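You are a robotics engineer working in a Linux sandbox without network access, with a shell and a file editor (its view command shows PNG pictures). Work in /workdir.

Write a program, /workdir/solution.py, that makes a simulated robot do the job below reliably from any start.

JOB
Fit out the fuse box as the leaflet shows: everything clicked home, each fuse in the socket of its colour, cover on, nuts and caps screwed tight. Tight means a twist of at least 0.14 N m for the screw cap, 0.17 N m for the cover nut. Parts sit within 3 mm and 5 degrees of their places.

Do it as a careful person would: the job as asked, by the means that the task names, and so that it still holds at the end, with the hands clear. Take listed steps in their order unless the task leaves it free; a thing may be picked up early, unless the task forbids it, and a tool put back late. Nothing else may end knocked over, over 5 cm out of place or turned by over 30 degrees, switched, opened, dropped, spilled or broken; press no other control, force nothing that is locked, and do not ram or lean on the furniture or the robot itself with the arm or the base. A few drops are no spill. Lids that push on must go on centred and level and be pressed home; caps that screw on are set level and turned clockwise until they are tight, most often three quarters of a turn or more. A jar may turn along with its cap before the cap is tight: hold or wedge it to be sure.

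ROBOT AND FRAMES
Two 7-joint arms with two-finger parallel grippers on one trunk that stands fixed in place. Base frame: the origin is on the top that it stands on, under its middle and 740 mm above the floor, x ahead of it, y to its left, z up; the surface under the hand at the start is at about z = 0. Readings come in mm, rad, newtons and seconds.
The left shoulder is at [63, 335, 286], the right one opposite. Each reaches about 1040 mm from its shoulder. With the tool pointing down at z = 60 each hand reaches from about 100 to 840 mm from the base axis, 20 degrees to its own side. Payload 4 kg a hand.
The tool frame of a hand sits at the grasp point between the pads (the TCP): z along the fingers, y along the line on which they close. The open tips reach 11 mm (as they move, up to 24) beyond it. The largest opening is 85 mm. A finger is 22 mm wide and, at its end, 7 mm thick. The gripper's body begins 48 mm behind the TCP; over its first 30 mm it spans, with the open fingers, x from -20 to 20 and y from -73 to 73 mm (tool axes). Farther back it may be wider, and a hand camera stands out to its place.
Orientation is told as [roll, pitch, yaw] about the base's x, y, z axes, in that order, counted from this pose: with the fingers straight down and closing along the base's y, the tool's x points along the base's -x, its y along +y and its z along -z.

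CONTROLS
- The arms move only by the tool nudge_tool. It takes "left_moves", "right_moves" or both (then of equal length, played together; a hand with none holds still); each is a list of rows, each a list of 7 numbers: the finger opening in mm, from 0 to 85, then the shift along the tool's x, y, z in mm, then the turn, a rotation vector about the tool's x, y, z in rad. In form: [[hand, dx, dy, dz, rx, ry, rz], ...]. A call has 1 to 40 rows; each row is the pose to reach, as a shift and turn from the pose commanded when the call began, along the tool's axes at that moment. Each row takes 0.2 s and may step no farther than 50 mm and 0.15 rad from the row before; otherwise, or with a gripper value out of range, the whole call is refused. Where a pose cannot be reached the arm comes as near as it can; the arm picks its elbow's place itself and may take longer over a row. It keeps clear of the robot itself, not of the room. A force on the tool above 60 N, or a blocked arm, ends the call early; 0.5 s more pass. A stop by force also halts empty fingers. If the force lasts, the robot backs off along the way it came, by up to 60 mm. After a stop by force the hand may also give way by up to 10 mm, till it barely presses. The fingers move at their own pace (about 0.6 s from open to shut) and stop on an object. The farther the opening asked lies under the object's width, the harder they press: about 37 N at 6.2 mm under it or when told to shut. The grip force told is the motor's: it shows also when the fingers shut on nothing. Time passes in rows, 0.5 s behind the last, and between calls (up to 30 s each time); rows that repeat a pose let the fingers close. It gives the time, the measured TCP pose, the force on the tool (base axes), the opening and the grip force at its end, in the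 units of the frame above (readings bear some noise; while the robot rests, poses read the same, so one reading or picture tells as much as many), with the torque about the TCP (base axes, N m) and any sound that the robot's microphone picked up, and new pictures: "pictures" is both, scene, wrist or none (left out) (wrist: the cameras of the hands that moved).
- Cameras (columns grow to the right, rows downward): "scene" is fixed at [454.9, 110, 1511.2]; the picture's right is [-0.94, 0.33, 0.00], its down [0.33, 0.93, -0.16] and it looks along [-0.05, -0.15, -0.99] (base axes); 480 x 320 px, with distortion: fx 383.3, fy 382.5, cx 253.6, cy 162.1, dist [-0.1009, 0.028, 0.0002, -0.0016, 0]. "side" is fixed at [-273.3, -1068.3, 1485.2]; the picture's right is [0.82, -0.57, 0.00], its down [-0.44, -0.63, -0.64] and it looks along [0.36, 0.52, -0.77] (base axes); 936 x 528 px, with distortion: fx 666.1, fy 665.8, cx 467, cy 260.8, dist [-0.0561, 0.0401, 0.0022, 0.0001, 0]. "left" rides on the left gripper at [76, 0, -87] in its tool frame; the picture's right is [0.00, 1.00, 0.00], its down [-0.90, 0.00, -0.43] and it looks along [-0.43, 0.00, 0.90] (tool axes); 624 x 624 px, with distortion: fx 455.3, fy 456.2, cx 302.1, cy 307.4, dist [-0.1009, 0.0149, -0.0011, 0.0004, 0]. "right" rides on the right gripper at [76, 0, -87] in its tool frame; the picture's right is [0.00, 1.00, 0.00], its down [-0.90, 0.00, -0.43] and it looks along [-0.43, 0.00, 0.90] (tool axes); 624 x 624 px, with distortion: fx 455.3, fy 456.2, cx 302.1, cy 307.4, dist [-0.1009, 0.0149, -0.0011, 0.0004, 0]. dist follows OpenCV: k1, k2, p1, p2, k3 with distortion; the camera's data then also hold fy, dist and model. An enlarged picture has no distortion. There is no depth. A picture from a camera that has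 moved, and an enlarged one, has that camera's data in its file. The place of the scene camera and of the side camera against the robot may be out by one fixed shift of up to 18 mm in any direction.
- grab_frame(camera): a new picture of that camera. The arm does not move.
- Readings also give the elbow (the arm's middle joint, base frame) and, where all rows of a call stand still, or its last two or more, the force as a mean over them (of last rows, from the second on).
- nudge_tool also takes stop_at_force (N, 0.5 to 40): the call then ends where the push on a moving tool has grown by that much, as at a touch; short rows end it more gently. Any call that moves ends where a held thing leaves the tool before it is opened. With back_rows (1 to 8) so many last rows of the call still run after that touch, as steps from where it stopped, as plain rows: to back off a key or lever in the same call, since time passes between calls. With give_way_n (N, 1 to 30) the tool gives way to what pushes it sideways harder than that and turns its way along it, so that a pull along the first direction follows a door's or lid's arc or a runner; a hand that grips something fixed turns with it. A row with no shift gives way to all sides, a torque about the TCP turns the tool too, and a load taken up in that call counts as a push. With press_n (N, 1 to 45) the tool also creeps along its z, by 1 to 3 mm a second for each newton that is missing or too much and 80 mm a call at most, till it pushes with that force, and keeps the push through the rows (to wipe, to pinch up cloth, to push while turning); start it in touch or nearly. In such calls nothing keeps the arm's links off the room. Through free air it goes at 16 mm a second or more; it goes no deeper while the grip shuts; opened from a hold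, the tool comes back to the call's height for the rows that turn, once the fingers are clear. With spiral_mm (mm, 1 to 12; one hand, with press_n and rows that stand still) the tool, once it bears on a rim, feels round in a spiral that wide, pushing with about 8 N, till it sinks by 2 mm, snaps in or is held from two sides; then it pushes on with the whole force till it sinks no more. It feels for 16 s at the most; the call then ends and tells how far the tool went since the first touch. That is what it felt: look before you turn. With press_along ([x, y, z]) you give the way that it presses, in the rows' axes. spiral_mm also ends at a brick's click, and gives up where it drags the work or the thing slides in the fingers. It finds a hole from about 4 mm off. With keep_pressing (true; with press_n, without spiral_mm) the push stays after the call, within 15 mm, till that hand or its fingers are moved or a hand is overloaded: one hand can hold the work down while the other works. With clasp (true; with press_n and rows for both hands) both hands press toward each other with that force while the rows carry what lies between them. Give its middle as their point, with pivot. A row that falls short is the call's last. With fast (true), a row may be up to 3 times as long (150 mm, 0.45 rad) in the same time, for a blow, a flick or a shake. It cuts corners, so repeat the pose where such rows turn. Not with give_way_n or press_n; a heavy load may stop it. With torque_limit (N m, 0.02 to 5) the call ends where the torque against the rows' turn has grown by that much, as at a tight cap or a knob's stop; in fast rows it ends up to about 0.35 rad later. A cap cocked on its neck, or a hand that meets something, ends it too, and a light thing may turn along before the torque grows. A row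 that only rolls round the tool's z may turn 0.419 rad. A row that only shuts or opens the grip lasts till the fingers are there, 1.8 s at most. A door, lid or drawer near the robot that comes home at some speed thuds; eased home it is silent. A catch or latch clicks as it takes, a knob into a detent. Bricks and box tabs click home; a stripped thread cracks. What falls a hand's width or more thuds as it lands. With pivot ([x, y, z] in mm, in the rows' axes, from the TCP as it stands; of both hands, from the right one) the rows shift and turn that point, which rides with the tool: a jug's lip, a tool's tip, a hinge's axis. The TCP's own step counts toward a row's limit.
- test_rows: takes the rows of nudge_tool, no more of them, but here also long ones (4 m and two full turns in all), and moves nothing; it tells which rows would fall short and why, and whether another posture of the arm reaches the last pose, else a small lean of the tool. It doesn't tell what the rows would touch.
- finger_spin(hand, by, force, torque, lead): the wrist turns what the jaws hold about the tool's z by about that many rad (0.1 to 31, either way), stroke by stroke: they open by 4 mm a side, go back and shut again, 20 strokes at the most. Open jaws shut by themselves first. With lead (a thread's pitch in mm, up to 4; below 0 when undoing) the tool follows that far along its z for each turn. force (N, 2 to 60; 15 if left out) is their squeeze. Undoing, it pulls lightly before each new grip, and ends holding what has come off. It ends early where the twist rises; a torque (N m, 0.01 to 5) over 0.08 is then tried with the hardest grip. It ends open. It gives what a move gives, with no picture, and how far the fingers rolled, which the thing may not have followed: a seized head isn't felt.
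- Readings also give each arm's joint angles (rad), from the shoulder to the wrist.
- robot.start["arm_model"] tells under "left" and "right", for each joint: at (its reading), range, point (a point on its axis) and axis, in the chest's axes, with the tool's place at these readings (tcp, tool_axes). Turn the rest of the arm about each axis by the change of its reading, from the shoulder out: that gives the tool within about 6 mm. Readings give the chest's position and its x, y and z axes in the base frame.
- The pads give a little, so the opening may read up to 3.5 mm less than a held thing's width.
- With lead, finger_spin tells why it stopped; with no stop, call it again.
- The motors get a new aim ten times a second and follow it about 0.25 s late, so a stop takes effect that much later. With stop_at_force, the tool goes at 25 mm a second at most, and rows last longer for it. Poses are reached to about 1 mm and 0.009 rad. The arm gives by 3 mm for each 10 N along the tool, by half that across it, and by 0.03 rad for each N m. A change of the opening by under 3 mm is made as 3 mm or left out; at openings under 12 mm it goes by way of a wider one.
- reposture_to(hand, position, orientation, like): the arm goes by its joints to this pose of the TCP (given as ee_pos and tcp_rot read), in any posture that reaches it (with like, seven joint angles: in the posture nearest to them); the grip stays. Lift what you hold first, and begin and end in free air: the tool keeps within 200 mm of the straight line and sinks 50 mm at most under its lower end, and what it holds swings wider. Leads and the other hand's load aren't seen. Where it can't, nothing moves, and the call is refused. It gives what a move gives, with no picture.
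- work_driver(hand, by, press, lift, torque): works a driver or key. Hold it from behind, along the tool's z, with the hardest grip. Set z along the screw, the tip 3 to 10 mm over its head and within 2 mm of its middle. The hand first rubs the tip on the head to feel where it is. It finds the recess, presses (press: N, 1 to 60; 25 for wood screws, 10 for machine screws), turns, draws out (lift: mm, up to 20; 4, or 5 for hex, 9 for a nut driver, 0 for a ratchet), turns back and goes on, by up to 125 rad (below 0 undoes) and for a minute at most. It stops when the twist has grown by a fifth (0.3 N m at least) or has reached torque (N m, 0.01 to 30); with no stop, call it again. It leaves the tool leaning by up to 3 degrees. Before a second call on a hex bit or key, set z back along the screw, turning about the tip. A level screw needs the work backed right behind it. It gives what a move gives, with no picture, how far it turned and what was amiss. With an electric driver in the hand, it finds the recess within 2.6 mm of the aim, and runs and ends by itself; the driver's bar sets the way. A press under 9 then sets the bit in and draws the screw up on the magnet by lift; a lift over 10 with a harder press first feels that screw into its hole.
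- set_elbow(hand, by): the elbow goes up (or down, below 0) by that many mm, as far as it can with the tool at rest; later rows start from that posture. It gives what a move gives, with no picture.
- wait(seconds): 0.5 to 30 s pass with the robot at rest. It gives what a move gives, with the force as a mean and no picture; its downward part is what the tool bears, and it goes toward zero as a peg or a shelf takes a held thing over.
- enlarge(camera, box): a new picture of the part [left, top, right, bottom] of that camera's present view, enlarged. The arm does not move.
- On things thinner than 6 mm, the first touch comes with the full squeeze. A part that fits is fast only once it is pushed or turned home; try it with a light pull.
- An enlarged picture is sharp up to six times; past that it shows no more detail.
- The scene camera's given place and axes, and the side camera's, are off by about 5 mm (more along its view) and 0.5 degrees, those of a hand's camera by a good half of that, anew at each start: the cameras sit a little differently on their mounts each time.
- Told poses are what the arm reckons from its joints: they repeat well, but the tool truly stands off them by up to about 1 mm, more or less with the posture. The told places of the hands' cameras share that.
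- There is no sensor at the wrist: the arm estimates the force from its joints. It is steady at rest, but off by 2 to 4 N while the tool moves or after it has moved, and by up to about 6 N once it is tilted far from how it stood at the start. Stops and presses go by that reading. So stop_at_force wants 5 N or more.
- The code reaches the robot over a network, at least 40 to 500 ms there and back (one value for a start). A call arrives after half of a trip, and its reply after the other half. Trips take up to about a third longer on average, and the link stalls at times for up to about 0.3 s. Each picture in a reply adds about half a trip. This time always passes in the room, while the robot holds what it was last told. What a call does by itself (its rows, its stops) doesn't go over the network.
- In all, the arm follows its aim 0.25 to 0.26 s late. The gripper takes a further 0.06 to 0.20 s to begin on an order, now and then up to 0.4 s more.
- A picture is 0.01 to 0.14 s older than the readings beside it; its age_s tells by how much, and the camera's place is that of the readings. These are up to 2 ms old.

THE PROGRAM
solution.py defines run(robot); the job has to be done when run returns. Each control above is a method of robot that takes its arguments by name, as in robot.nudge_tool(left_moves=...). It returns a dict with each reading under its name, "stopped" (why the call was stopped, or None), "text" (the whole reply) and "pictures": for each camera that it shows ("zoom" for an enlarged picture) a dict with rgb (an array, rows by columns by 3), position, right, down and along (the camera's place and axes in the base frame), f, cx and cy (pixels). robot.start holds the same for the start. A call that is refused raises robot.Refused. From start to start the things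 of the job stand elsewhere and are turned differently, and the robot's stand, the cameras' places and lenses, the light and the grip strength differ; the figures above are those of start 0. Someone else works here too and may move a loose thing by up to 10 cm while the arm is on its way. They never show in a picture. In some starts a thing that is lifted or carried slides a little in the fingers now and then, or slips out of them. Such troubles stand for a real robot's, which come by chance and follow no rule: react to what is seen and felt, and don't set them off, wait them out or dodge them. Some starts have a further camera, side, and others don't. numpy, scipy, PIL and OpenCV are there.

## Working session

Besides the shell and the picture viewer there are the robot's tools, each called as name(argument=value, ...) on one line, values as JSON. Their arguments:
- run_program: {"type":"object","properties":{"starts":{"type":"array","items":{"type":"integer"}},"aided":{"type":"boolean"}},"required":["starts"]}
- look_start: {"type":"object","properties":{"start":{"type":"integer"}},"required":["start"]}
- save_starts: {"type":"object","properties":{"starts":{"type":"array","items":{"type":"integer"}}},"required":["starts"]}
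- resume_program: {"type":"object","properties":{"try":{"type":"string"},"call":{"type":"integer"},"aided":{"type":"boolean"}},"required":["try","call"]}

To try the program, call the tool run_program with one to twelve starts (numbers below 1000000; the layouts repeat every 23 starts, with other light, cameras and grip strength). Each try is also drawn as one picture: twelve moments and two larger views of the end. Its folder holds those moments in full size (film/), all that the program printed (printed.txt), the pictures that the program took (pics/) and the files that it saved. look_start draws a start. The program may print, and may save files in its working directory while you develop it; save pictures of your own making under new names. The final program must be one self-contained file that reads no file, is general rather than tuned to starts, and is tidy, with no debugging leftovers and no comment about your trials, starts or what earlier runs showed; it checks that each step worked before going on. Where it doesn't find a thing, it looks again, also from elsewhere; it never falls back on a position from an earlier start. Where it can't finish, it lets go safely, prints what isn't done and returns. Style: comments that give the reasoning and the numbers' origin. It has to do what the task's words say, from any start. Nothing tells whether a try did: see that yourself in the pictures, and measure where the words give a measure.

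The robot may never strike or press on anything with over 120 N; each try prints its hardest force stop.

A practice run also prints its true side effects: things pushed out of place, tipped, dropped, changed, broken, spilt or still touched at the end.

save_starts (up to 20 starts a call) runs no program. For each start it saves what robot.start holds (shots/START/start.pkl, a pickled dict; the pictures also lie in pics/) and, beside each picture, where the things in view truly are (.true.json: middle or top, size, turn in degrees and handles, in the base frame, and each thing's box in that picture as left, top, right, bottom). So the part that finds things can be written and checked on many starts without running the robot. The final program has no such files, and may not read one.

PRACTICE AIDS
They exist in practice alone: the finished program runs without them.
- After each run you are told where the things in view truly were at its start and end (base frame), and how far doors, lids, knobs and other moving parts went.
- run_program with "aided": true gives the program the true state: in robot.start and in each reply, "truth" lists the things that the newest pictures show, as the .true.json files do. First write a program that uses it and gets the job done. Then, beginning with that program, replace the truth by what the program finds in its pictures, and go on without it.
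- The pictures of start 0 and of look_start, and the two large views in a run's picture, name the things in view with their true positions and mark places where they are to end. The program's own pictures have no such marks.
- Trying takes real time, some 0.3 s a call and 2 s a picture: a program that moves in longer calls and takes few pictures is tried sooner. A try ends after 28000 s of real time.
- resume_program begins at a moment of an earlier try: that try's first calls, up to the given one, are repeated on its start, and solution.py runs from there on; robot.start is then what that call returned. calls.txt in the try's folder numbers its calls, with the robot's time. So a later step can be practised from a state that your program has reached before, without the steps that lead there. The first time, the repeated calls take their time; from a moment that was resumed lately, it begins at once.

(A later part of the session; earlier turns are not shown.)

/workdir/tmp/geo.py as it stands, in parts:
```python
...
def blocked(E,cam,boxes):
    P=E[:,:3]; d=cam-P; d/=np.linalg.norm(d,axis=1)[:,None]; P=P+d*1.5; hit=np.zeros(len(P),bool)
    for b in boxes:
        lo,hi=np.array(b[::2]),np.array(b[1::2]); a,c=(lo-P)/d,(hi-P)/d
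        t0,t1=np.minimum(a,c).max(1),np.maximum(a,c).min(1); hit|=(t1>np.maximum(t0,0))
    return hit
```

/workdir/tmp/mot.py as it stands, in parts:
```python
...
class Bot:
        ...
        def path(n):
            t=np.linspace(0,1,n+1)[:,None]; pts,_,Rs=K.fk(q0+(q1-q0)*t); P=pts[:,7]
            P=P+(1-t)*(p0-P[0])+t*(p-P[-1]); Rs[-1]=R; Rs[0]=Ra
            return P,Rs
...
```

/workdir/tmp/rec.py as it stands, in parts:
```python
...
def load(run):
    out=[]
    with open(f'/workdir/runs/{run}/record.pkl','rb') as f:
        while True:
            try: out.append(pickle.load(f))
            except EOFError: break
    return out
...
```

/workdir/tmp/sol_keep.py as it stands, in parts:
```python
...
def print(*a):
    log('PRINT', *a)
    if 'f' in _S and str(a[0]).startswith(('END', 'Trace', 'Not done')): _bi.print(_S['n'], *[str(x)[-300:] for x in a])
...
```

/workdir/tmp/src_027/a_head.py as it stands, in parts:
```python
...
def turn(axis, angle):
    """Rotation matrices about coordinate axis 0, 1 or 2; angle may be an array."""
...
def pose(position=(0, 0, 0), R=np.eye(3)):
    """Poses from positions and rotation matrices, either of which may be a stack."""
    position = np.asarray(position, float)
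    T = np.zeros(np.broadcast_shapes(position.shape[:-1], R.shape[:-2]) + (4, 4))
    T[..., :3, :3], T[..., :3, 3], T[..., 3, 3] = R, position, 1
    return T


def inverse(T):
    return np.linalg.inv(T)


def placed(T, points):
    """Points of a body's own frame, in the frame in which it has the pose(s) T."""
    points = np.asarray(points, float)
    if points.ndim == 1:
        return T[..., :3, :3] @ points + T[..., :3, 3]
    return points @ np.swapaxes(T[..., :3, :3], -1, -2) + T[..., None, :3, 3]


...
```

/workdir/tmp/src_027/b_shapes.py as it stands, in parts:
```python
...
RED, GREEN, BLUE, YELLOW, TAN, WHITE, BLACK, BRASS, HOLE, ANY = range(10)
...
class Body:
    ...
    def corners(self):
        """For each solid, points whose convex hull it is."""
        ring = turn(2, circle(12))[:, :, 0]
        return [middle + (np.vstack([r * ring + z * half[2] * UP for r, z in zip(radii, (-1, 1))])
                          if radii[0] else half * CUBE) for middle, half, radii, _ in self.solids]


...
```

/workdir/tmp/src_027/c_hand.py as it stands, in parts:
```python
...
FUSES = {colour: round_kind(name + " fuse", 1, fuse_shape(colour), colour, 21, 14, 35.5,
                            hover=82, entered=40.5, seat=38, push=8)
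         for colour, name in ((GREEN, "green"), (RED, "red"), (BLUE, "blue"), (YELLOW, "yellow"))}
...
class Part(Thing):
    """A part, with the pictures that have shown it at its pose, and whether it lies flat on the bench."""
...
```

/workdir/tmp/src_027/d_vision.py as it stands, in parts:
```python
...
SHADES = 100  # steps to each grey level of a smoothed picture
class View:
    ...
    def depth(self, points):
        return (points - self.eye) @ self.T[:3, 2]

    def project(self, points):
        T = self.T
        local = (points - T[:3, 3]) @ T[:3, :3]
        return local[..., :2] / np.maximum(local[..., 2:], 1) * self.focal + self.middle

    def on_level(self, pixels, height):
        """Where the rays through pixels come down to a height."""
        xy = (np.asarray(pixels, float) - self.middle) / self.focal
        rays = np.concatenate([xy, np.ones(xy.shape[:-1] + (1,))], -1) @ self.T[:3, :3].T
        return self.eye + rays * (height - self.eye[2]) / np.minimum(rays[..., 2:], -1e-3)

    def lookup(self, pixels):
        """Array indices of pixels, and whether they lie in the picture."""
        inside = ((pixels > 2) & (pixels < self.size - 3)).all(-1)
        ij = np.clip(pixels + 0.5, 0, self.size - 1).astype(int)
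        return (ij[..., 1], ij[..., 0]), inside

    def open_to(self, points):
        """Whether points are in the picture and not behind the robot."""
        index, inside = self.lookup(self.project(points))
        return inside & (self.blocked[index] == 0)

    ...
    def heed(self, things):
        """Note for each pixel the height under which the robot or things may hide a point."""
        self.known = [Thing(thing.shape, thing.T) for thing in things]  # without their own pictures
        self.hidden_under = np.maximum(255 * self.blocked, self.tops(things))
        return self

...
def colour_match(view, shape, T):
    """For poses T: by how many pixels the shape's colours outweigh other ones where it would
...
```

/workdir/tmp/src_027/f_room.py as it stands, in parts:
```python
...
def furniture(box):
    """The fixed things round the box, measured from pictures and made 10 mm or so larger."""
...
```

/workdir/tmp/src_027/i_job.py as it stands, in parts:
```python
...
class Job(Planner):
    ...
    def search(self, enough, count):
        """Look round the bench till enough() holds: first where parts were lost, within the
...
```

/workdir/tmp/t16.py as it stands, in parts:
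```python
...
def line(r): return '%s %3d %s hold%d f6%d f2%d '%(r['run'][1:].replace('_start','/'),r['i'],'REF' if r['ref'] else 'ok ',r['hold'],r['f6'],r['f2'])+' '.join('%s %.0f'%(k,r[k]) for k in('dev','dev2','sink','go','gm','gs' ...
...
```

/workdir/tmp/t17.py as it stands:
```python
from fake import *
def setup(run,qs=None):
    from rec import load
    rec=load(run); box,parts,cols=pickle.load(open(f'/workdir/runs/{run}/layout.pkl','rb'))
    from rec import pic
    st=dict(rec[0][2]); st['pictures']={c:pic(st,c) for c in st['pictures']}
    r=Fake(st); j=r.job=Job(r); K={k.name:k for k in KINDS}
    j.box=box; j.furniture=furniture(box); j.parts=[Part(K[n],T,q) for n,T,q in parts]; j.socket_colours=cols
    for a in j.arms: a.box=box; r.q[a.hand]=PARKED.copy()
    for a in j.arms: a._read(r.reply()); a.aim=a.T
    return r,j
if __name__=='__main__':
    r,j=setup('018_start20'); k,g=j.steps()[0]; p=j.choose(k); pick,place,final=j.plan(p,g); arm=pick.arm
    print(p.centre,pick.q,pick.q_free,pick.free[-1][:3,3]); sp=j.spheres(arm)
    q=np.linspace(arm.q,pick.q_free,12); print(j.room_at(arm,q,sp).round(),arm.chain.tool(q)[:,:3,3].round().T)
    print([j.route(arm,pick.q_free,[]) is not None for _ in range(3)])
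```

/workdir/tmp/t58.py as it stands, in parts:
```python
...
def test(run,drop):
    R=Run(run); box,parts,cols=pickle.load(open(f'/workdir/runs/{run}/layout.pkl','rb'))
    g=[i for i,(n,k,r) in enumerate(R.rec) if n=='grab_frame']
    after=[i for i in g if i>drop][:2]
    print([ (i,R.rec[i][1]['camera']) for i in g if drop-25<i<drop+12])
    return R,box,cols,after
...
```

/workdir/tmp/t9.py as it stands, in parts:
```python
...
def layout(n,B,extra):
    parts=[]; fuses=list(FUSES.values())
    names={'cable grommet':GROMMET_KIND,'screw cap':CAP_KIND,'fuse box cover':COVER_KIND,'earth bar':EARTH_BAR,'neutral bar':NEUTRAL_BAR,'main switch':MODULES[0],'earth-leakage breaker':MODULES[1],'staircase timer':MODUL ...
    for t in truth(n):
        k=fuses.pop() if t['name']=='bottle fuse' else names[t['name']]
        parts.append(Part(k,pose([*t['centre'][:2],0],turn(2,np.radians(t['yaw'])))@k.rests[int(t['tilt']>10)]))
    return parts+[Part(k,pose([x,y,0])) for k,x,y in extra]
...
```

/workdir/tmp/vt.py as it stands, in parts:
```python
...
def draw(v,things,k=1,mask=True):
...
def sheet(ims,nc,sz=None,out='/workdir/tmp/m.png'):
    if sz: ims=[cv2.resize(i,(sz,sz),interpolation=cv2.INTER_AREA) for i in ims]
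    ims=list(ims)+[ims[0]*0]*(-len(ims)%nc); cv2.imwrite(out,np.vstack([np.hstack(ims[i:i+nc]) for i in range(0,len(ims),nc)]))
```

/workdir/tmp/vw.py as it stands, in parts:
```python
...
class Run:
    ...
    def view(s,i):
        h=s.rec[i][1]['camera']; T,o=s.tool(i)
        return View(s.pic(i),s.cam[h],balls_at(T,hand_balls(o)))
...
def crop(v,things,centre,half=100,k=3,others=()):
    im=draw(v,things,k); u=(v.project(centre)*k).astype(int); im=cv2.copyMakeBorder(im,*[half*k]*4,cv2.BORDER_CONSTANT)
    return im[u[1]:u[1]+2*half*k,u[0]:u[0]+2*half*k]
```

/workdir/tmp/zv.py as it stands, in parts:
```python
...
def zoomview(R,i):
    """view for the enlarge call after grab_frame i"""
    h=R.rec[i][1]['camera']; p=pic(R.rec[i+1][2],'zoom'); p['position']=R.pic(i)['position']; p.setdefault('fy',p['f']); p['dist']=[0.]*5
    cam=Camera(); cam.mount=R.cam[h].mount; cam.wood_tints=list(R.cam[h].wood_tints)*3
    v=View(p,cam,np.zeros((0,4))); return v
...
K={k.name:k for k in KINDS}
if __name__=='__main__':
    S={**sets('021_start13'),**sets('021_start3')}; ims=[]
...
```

View /workdir/runs/027_start212/film.png

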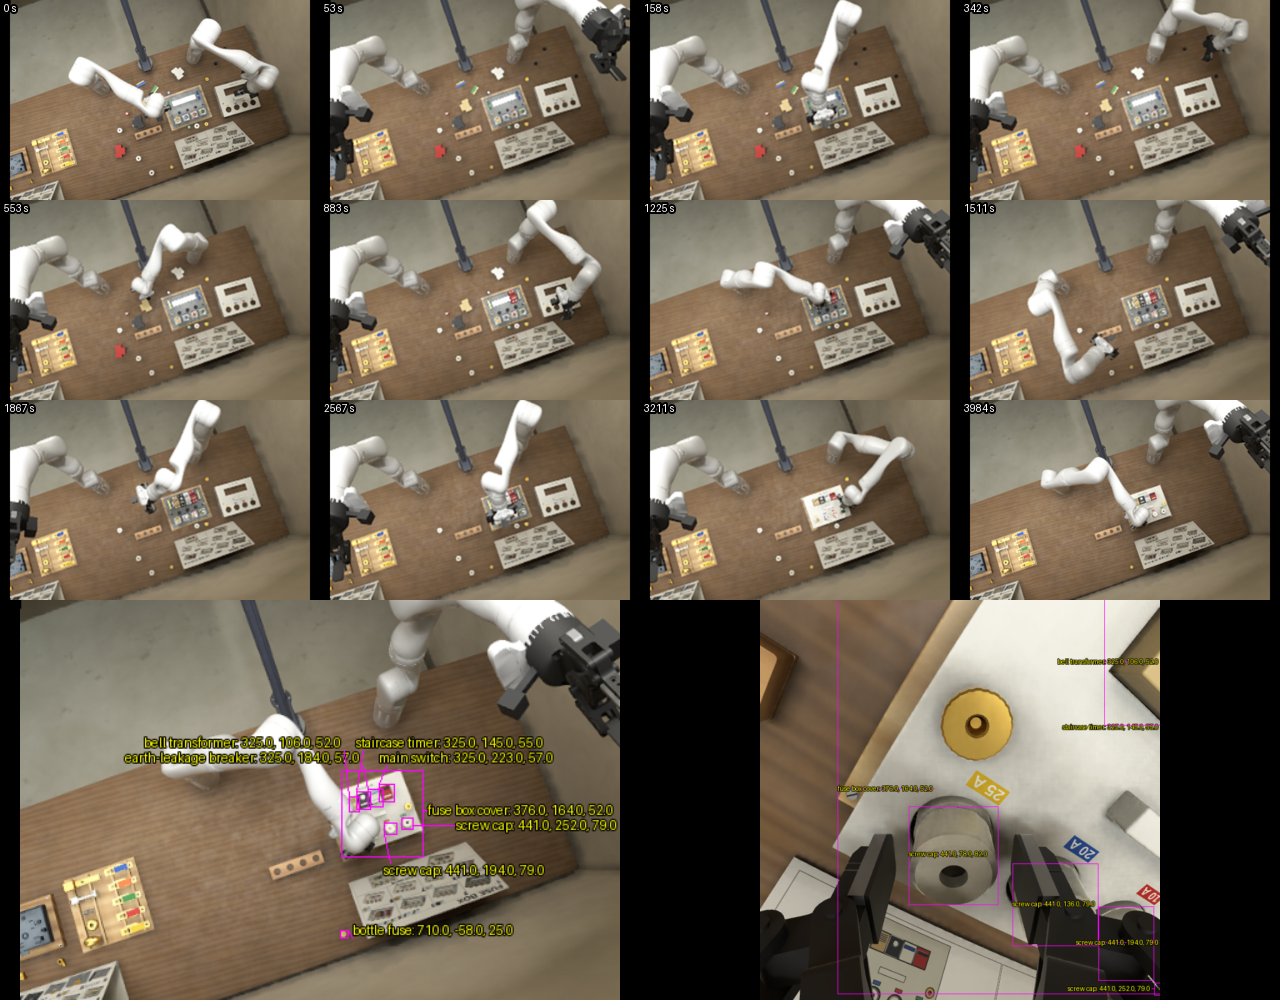

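```bash
cd /workdir/tmp; cat > t59.py <<'EOF'
from zv import *
run='027_start212'; R=Run(run); box,parts,cols=pickle.load(open(f'/workdir/runs/{run}/layout.pkl','rb'))
P=np.array([710,-58,25.]); print(placed(inverse(box),P)); F=furniture(box); ims=[]
p=Part(FUSES[YELLOW],pose(P*[1,1,0]))
for i,(n,k,r) in enumerate(R.rec[:620]):
    if n!='grab_frame' or 66<i<536: continue
    v=R.view(i)
    if not v.open_to(P[None])[0] or v.depth(P)<0: continue
    v.heed(F); s=colour_match(v,p.shape,p.T); v.heed([]); s2=colour_match(v,p.shape,p.T)
    print(i,k['camera'],placed(inverse(box),v.eye).round(),np.round(s,2),np.round(s2,2))
    im=crop(v,F,P,50,2); cv2.putText(im,str(i),(5,20),0,.6,(0,255,255),2); ims.append(im)
sheet(ims[:24],6,200)
EOF
python t59.py
```

```text
[224.09 334.67  25.  ]
33 left [267. -65. 529.] [345.4   1.    0.5] [542.52   1.     0.78]Traceback (most recent call last):
  File "/workdir/tmp/t59.py", line 11, in <module>
    im=crop(v,F,P,50,2); cv2.putText(im,str(i),(5,20),0,.6,(0,255,255),2); ims.append(im)
  File "/workdir/tmp/vw.py", line 25, in crop
    im=draw(v,things,k); u=(v.project(centre)*k).astype(int); im=cv2.copyMakeBorder(im,*[half*k]*4,cv2.BORDER_CONSTANT)
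  File "/workdir/tmp/vt.py", line 22, in draw
    P=placed(t.T,t.shape.outline(placed(inverse(t.T),v.eye))[0]); P=P[v.unhidden(P,things)]
                 ^^^^^^^^^^^^^^^
AttributeError: 'Body' object has no attribute 'outline'
```

View /workdir/tmp/m.png

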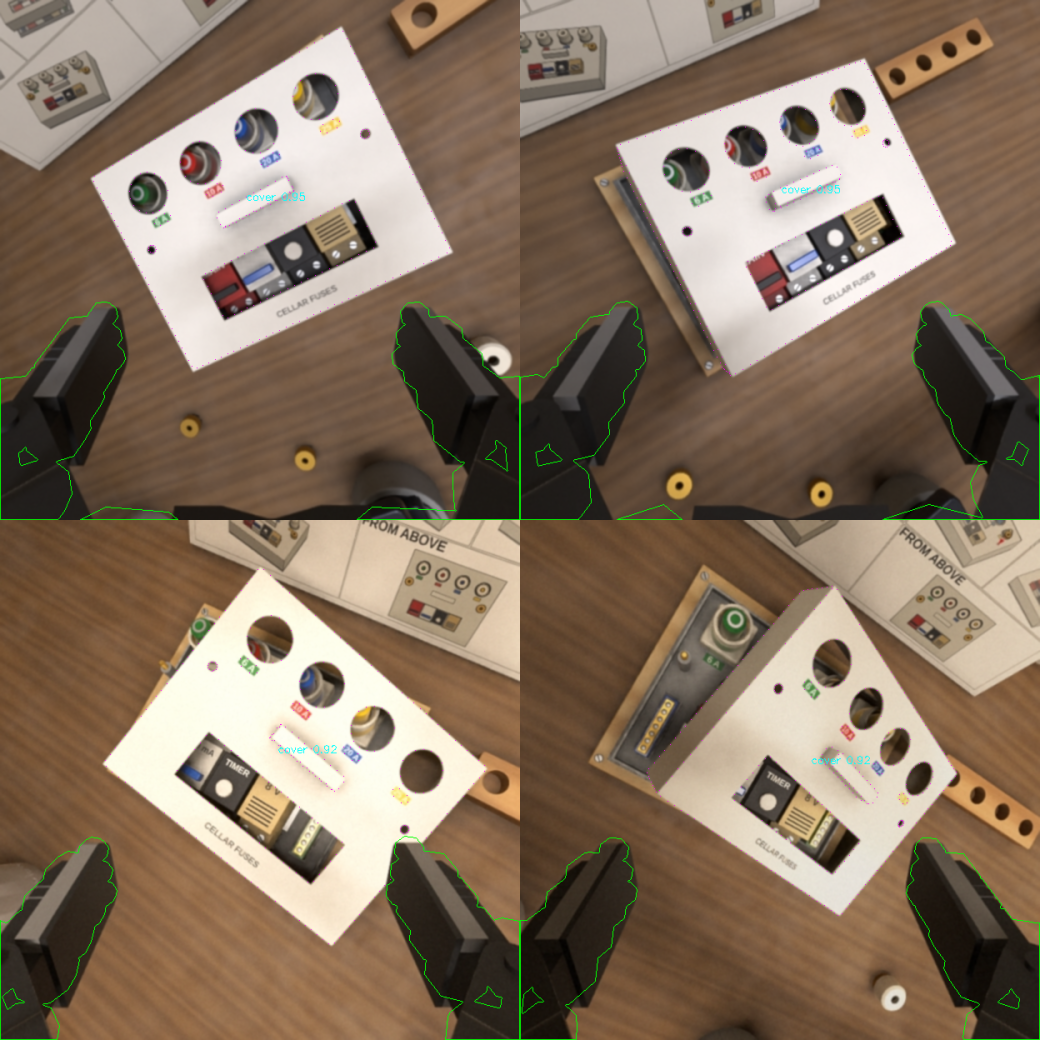

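```bash
cd /workdir/tmp; python - <<'E'
s=open('t59.py').read()
s=s.replace("im=crop(v,F,P,50,2);","v.heed(F); v.blocked=(v.hidden_under>0).astype(np.uint8); im=crop(v,[],P,75,2);").replace('6,200','4,300').replace(':24',':16')
open('t59.py','w').write(s)
E
python t59.py
```

```text
[224.09 334.67  25.  ]
33 left [267. -65. 529.] [345.4   1.    0.5] [542.52   1.     0.78]
39 left [ 85. 118. 528.] [0. 0. 0.] [507.16   1.     1.  ]
54 right [496. 183. 522.] [594.05   1.     1.  ] [594.05   1.     1.  ]
58 right [496. 183. 522.] [589.74   1.     1.  ] [589.74   1.     1.  ]
64 right [247. 117. 522.] [323.92   1.     0.68] [473.35   1.     1.  ]
538 right [-58.  22. 430.] [0. 0. 0.] [152.06   0.35   0.72]
561 left [-166.  186.  529.] [0. 0. 0.] [-11.23  -0.03   0.79]
563 left [ 85. 119. 529.] [0. 0. 0.] [503.94   1.     1.  ]
567 left [ 85. 117. 529.] [0. 0. 0.] [505.23   1.     1.  ]
573 right [496. 183. 522.] [591.57   1.     1.  ] [591.57   1.     1.  ]
575 right [-59.  22. 429.] [0. 0. 0.] [149.88   0.34   0.75]
600 left [ 85. 118. 528.] [0. 0. 0.] [505.22   0.99   1.  ]
602 left [267. -67. 529.] [393.05   1.     0.57] [565.8    1.     0.82]
611 right [496. 183. 522.] [590.84   1.     1.  ] [590.84   1.     1.  ]
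613 right [-59.  23. 431.] [0. 0. 0.] [177.6    0.36   0.83]
```

View /workdir/tmp/m.png

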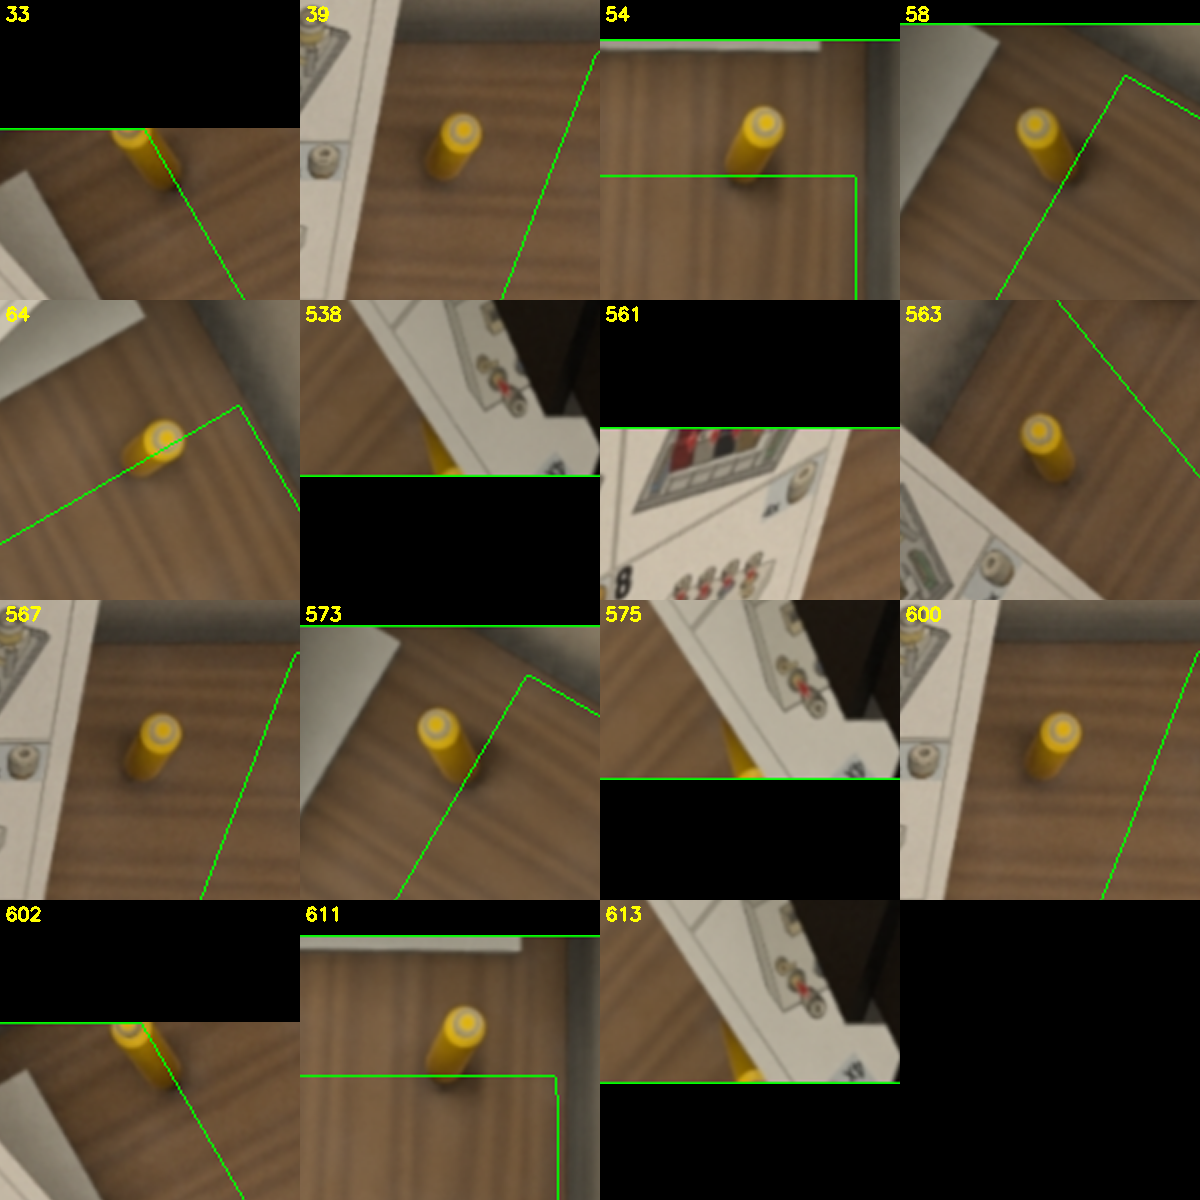

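```bash
cd /workdir/tmp; cat > t60.py <<'EOF'
from zv import *
def wire(im,v,things,col=(0,255,0)):
    for t in things:
        for c in t.shape.corners():
            if len(c)!=8: continue
            P=placed(t.T,c)
            for a in range(8):
                for b in range(a):
                    if bin(a^b).count('1')==1:
                        L=np.linspace(P[a],P[b],40); L=L[v.depth(L)>30]
                        if len(L)>1: cv2.polylines(im,[v.project(L).round().astype(np.int32)],False,col,1)
    return im
def getviews(spec):
    out=[]
    for a in spec:
        run,calls=a.split(':'); R=Run(run); box=pickle.load(open(f'/workdir/runs/{run}/layout.pkl','rb'))[0]
        out+=[(R.view(int(i)),box,run[-3:]+':'+i) for i in calls.split(',')]
    return out
if __name__=='__main__':
    ims=[]
    for v,box,name in getviews(sys.argv[1:]):
        im=wire(draw(v,[],1,False),v,furniture(box)[1:5]); cv2.putText(im,name,(5,20),0,.6,(0,255,255),2); ims.append(im)
    sheet(ims,2)
EOF
python t60.py 027_start212:39,54,64,561
```

```text
(no output)
```

View /workdir/tmp/m.png

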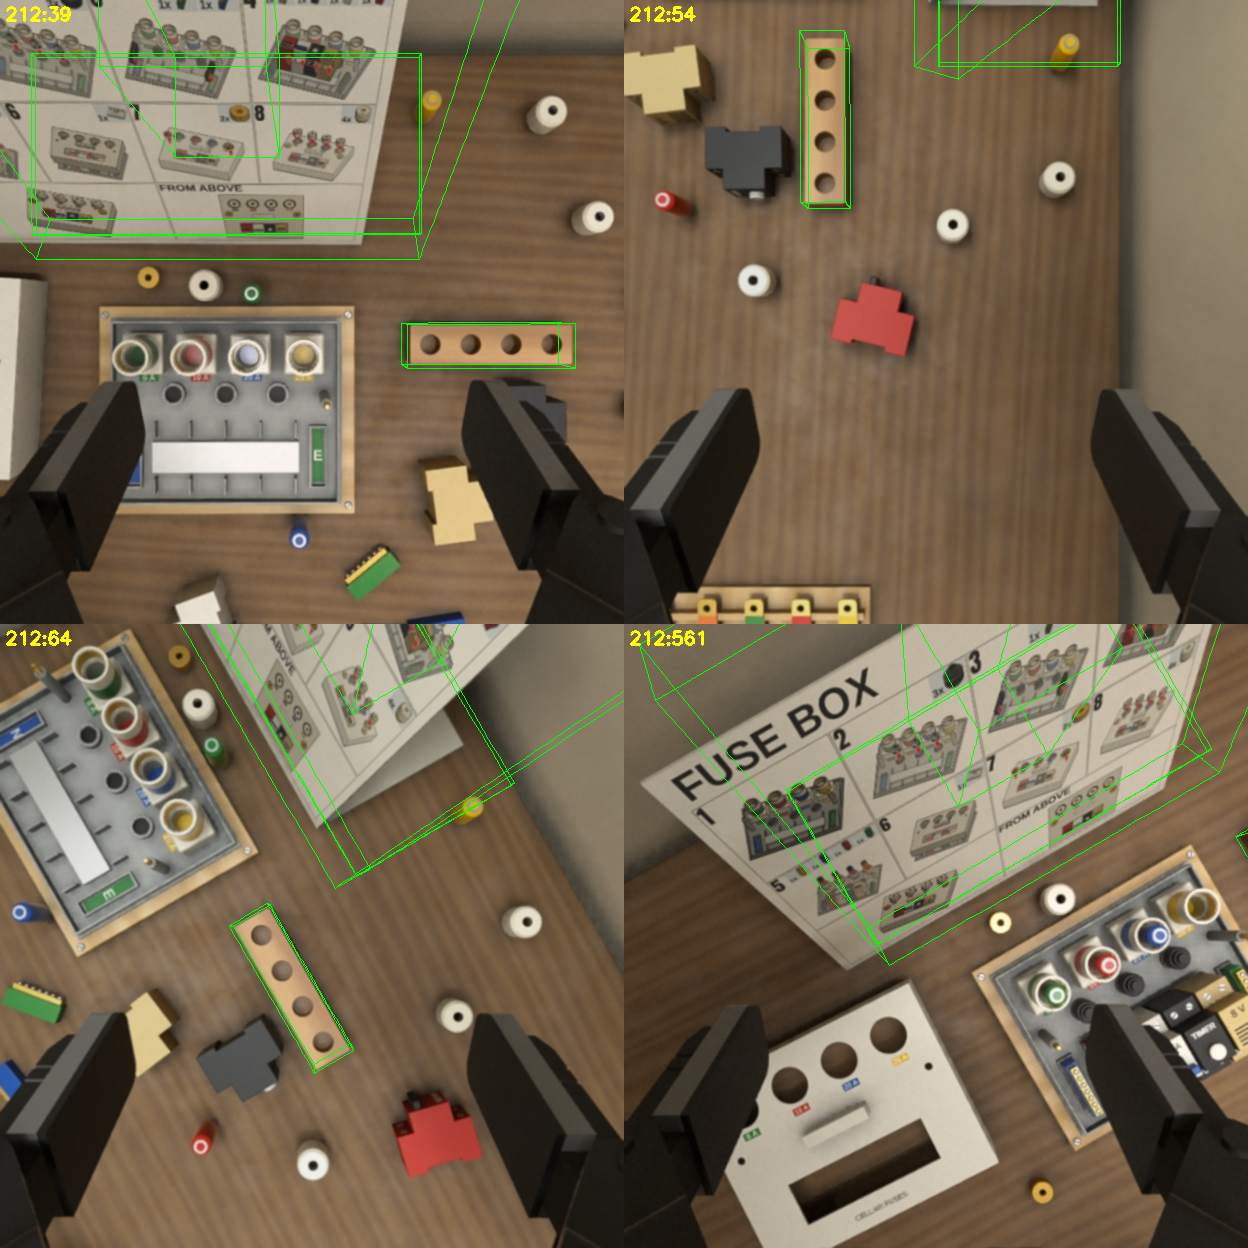

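```bash
cd /workdir/tmp; ls ../runs | grep -E '^02[4-7]' | tr '\n' ' '; cat > t61.py <<'EOF'
from t60 import *
import glob,os
runs=sorted(os.path.basename(os.path.dirname(p)) for p in glob.glob('/workdir/runs/02[467]_*/layout.pkl'))
seen={}
for r in runs: seen[int(r.split('start')[1])%23]=r
out={}
for lay,run in sorted(seen.items()):
    R=Run(run); box=pickle.load(open(f'/workdir/runs/{run}/layout.pkl','rb'))[0]
    end=int(re.search(r'(\d+) +[\d.]+ SURVEY',R.text)[1])
    vs=[R.view(i) for i,(n,k,r) in enumerate(R.rec[:end+1]) if n=='grab_frame']
    out[lay]=(run,box,vs)
    # mosaic of the board's plane
    board=box@pose((0,185,0),turn(0,-0.515)); X,Z=np.meshgrid(np.arange(-400,400,2.),np.arange(380,-20,-2.))
    print(lay,run,len(vs),box[:3,3].round(),flush=True)
pickle.dump(out,open('survey_views.pkl','wb'))
EOF
python t61.py; ls -la survey_views.pkl
```

```text
024_start101 024_start102 024_start103 024_start104 024_start105 024_start106 024_start107 024_start108 024_start109 024_start112 025_start200 025_start201 025_start202 025_start203 025_start204 025_start205 025_start206 025_start207 025_start208 025_start209 026_start200 026_start201 026_start202 026_start203 026_start204 026_start205 026_start206 026_start207 026_start208 026_start209 027_start201 027_start203 027_start206 027_start208 027_start210 027_start211 027_start212 027_start213 027_start214 027_start215 0 026_start207 13 [376. -35.   0.]
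1 027_start208 14 [326.  15.   0.]
2 026_start209 14 [375.  65.   0.]
3 027_start210 13 [374.  64.   0.]
4 027_start211 13 [375. 165.   0.]
5 027_start212 25 [375. 165.   0.]
6 027_start213 13 [374. 164.   0.]
7 027_start214 13 [375. -34.   0.]
8 027_start215 13 [375.  15.   0.]
9 024_start101 25 [ 375. -135.    0.]
10 024_start102 16 [325. 116.   0.]
11 024_start103 13 [ 324. -185.    0.]
12 024_start104 13 [375.  15.   0.]
13 024_start105 13 [375.  15.   0.]
14 024_start106 21 [ 375. -135.    0.]
15 024_start107 13 [375. 165.   0.]
16 026_start200 16 [325. 215.   0.]
17 027_start201 14 [375. 165.   0.]
18 026_start202 14 [375. 165.   0.]
19 027_start203 14 [374. -36.   0.]
20 026_start204 13 [ 225. -185.    0.]
21 026_start205 13 [375.  65.   0.]
22 027_start206 16 [374. 165.   0.]
-rw-r--r-- 1 agent agent 1050633102 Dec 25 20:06 survey_views.pklbash:  1121 Killed                     python t61.py
```

```bash
cd /workdir/tmp; rm survey_views.pkl; cat > t61.py <<'EOF'
from t60 import *
import glob,os
runs=sorted(os.path.basename(os.path.dirname(p)) for p in glob.glob('/workdir/runs/02[467]_*/layout.pkl'))
LAY={}
for r in runs: LAY[int(r.split('start')[1])%23]=r
def survey(run):
    R=Run(run); box=pickle.load(open(f'/workdir/runs/{run}/layout.pkl','rb'))[0]
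    end=int(re.search(r'(\d+) +[\d.]+ SURVEY',R.text)[1])
    return box,[R.view(i) for i,(n,k,r) in enumerate(R.rec[:end+1]) if n=='grab_frame']
if __name__=='__main__':
  ims=[]
  for lay,run in sorted(LAY.items()):
    box,vs=survey(run)
    X,Y=np.meshgrid(np.arange(-400,440,2.),np.arange(420,0,-2.))
    # a surface: the bench up to Y=185, then the board
    P=placed(box,np.stack([X,Y,np.maximum(Y-185,0)/np.tan(.515)],-1).reshape(-1,3)); st=[]
    for v in vs:
        idx,ins=v.lookup(v.project(P)); ok=ins&(v.blocked[idx]==0)&(v.depth(P)>50)
        st.append(np.where(ok[:,None],v.smooth[idx]/SHADES,np.nan))
    im=np.nan_to_num(np.nanmedian(st,0)).reshape(X.shape+(3,))[:,:,::-1].astype(np.uint8).copy()
    for x in (-222,222): cv2.line(im,(int((x+400)/2),0),(int((x+400)/2),125),(0,255,0),1)
    cv2.rectangle(im,(300,161),(392,185),(0,255,0),1)
    cv2.putText(im,str(lay),(5,20),0,.6,(0,255,255),2); ims.append(im)
  sheet(ims,4)
EOF
python -W ignore t61.py
```

```text
(no output)
```

View /workdir/tmp/m.png

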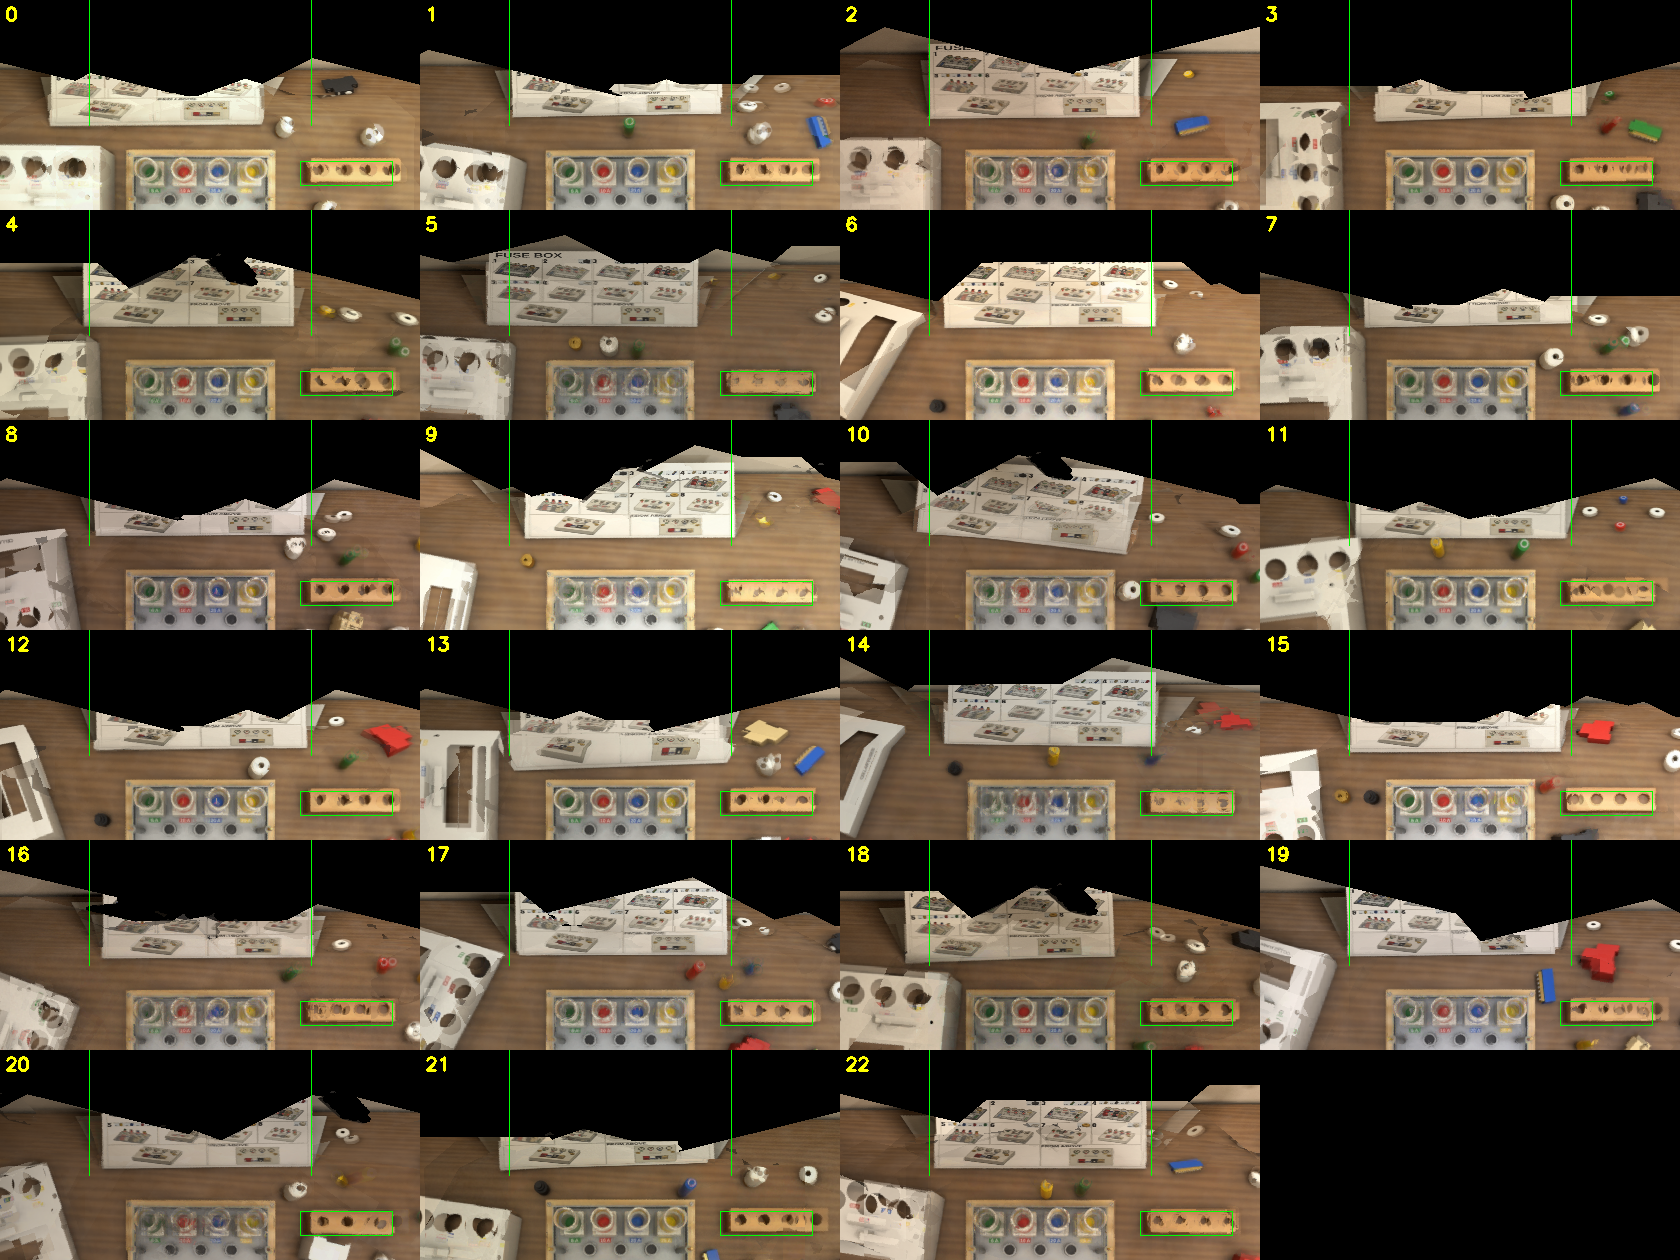

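```bash
cd /workdir/tmp; cat > t62.py <<'EOF'
from t60 import *
(v39,box,_),(v54,_,_),(v64,_,_),(v561,_,_)=getviews(['027_start212:39,54,64,561'])
B=inverse(box)
print('BR',placed(B,v39.on_level([361,243],0)),placed(B,v64.on_level([318,203],0)))
print('BL',placed(B,v561.on_level([224,344],0)))
print('foot back right',placed(B,v64.on_level([461,120],2)),placed(B,v54.on_level([473,5],2)))
for h in (260,280,290,300,320): print('TL',h,placed(B,v561.on_level([17,157],h)))
EOF
python t62.py; python - <<'E'
import cv2,numpy as np
a=cv2.imread('/workdir/start0/pics/000_side.png'); b=cv2.imread('/workdir/start0/pics/000_scene.png')
print(a.shape)
import glob,json
print(sorted(glob.glob('/workdir/shots/*/pics/*side.png'))[:30])
E
```

```text
BR [154.95 190.16   0.  ] [152.45 190.61   0.  ]
BL [-264.89  192.97    0.  ]
foot back right [153.56 378.49   2.  ] [154.1  381.05   2.  ]
TL 260 [-265.83  345.81  260.  ]
TL 280 [-258.37  333.92  280.  ]
TL 290 [-254.64  327.97  290.  ]
TL 300 [-250.92  322.03  300.  ]
TL 320 [-243.46  310.14  320.  ]
(528, 936, 3)
['/workdir/shots/0/pics/000_side.png', '/workdir/shots/1/pics/000_side.png', '/workdir/shots/10/pics/000_side.png', '/workdir/shots/11/pics/000_side.png', '/workdir/shots/12/pics/000_side.png', '/workdir/shots/13/pics/000_side.png', '/workdir/shots/14/pics/000_side.png', '/workdir/shots/15/pics/000_side.png', '/workdir/shots/16/pics/000_side.png', '/workdir/shots/17/pics/000_side.png', '/workdir/shots/18/pics/000_side.png', '/workdir/shots/19/pics/000_side.png', '/workdir/shots/2/pics/000_side.png', '/workdir/shots/20/pics/000_side.png', '/workdir/shots/21/pics/000_side.png', '/workdir/shots/22/pics/000_side.png', '/workdir/shots/3/pics/000_side.png', '/workdir/shots/4/pics/000_side.png', '/workdir/shots/5/pics/000_side.png', '/workdir/shots/6/pics/000_side.png',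 '/workdir/shots/7/pics/000_side.png', '/workdir/shots/8/pics/000_side.png', '/workdir/shots/9/pics/000_side.png']
```

```bash
cd /workdir/tmp; python - <<'E'
import cv2,numpy as np
ims=[]
for n in (5,16,9,14):
    a=cv2.imread(f'/workdir/shots/{n}/pics/000_side.png'); ims.append(cv2.resize(a[0:300,330:760],None,fx=1.5,fy=1.5,interpolation=cv2.INTER_CUBIC))
cv2.imwrite('m.png',np.vstack([np.hstack(ims[:2]),np.hstack(ims[2:])]))
E
```

```text
(no output)
```

View /workdir/tmp/m.png

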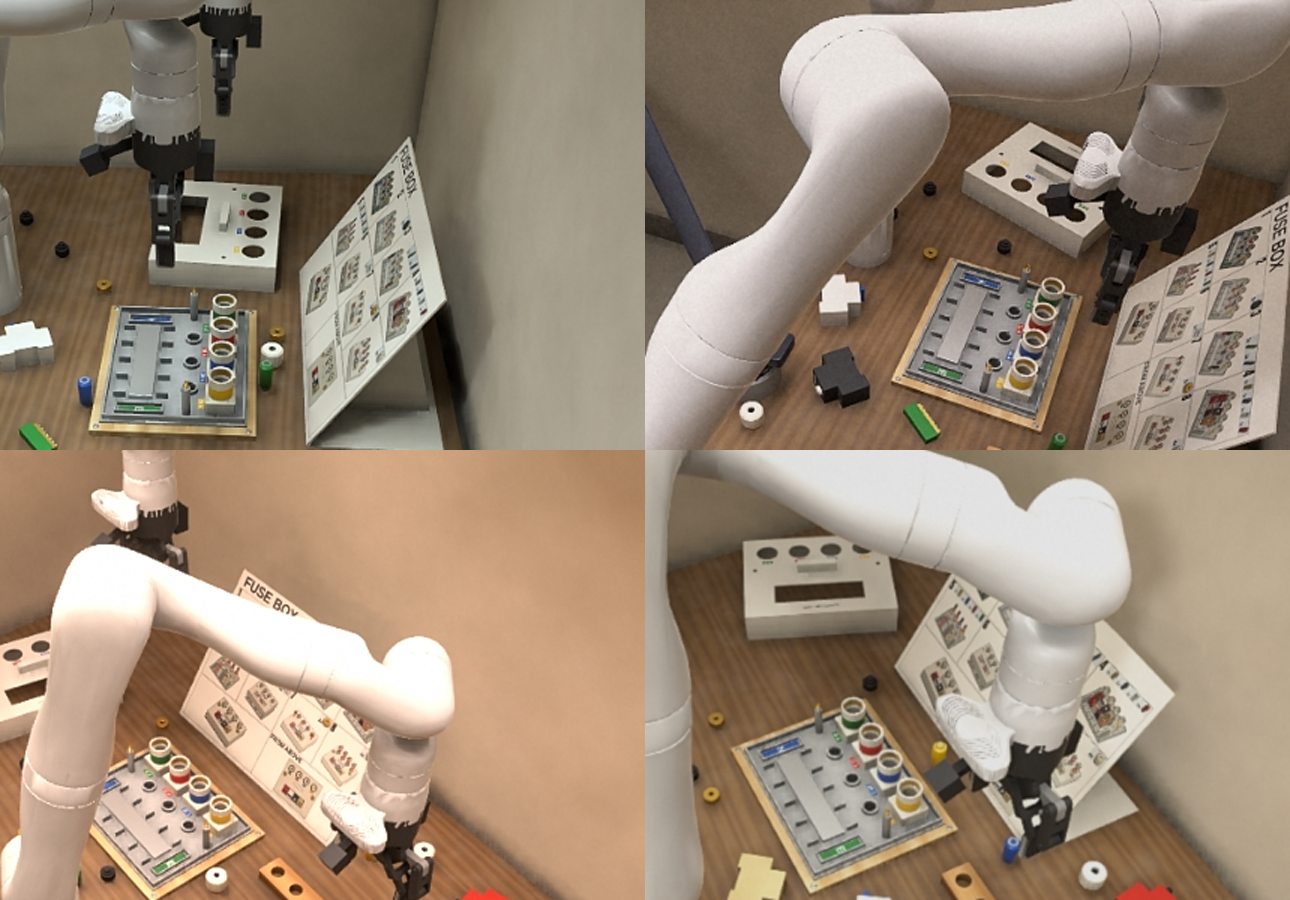

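```bash
cd /workdir/tmp; cat sub.py; grep -n 'furniture' ../src/*.py fake.py t17.py | cut -c1-170; cat fake.py | head -70
```

```text
def sub(f,a,b,n=1):
    f='/workdir/src/'+{x[0]:x for x in __import__('os').listdir('/workdir/src')}[f] if len(f)==1 else f
    s=open(f).read(); assert s.count(a)>=1,(f,a); assert n==0 or s.count(a)==1,('many',f,a); open(f,'w').write(s.replace(a,b))
def between(f,a,b,new):
    f='/workdir/src/'+{x[0]:x for x in __import__('os').listdir('/workdir/src')}[f] if len(f)==1 else f
    s=open(f).read(); assert s.count(a)==1,(f,a); i=s.index(a); j=s.index(b,i+1) if b else len(s); open(f,'w').write(s[:i]+new+s[j:])
../src/f_room.py:17:def furniture(box):
../src/h_plan.py:47:        self.box, self.furniture, self.parts = None, UNKNOWN_ROOM, []
../src/h_plan.py:56:        return self.furniture + [part for part in self.parts if part is not but and not part.doubted]
../src/i_job.py:225:        self.furniture, views = furniture(self.box), []
../src/i_job.py:228:            self.box, self.furniture = arm.box, furniture(arm.box)
t17.py:8:    j.box=box; j.furniture=furniture(box); j.parts=[Part(K[n],T,q) for n,T,q in parts]; j.socket_colours=cols
"""Kinematic stand-in for the robot, with perfect sight: tests planner and control flow."""
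import sys,pickle,time
sys.path.insert(0,'/workdir/tmp')
import sol
from sol import *
from builtins import print
class Refused(Exception): pass
class Fake:
    offline=True; Refused=Refused
    def __init__(s,start):
        s.start=start; s.C={h:Chain(start,h) for h in HANDS}; s.q={h:np.array(start[h+'_joint angles']) for h in HANDS}
        s.op={h:85. for h in HANDS}; s.t=0; s.job=None; s.width=0; s.legs=0
    def reply(s,**k):
        r=dict(stopped=None,time_s=s.t,**k); sol._S['t']=s.t; sol._S['n']+=1
        for h in HANDS:
            T=s.C[h].tool(s.q[h]); r.update({h+'_ee_pos':T[:3,3].tolist(),h+'_tcp_rot':Rotation.from_matrix(T[:3,:3]@TOOL_DOWN).as_euler('xyz').tolist(),h+'_joint angles':s.q[h].tolist(),h+'_opening':s.op[h],h+'_force':[0,0,0]})
        return r
    def reposture_to(s,hand,position,orientation,like):
        s.t+=travel_time(s.q[hand],np.array(like)); s.q[hand]=np.array(like); s.legs+=1; return s.reply()
    def nudge_tool(s,left_moves=None,right_moves=None,**k):
        h='left' if left_moves else 'right'; rows=np.array(left_moves or right_moves); T0=s.C[h].tool(s.q[h])
        assert len(rows)<=40 and length(np.diff(np.vstack([np.zeros(3),rows[:,1:4]]),axis=0)).max()<=50
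        for r in rows:
            T=T0@pose(r[1:4],Rotation.from_rotvec(r[4:]).as_matrix()); old=sol.LIMIT_MARGIN; sol.LIMIT_MARGIN=0.0
            q=s.C[h].follow(s.q[h],T[None]); sol.LIMIT_MARGIN=old
            if q is not None: s.q[h]=q[0]
        s.op[h]=rows[-1,0] or s.width; s.t+=0.5+0.2*len(rows); return s.reply()
    def grab_frame(s,camera):
        p=dict(s.start['pictures'][camera]); arm=s.job.arms[camera=='right']; T=s.C[camera].tool(s.q[camera])@arm.camera_pose
        p.update(position=T[:3,3],right=T[:3,0],down=T[:3,1],along=T[:3,2]); return s.reply(pictures={camera:p})
if __name__=='__main__':
    r=Fake(pickle.load(open('/workdir/shots/1/start.pkl','rb'))); t=time.time(); j=r.job=Job(r); print(len(j.lookouts),time.time()-t)
    B=pose((323,16,0),turn(2,-np.pi/2)); sol.find_box=lambda v:B; sol.fit_edges=lambda v,s,T,*a,**k:(T,1.); sol.find_parts=lambda *a:[]
    j.get_to_know(); print(r.t,r.legs,time.time()-t)
```

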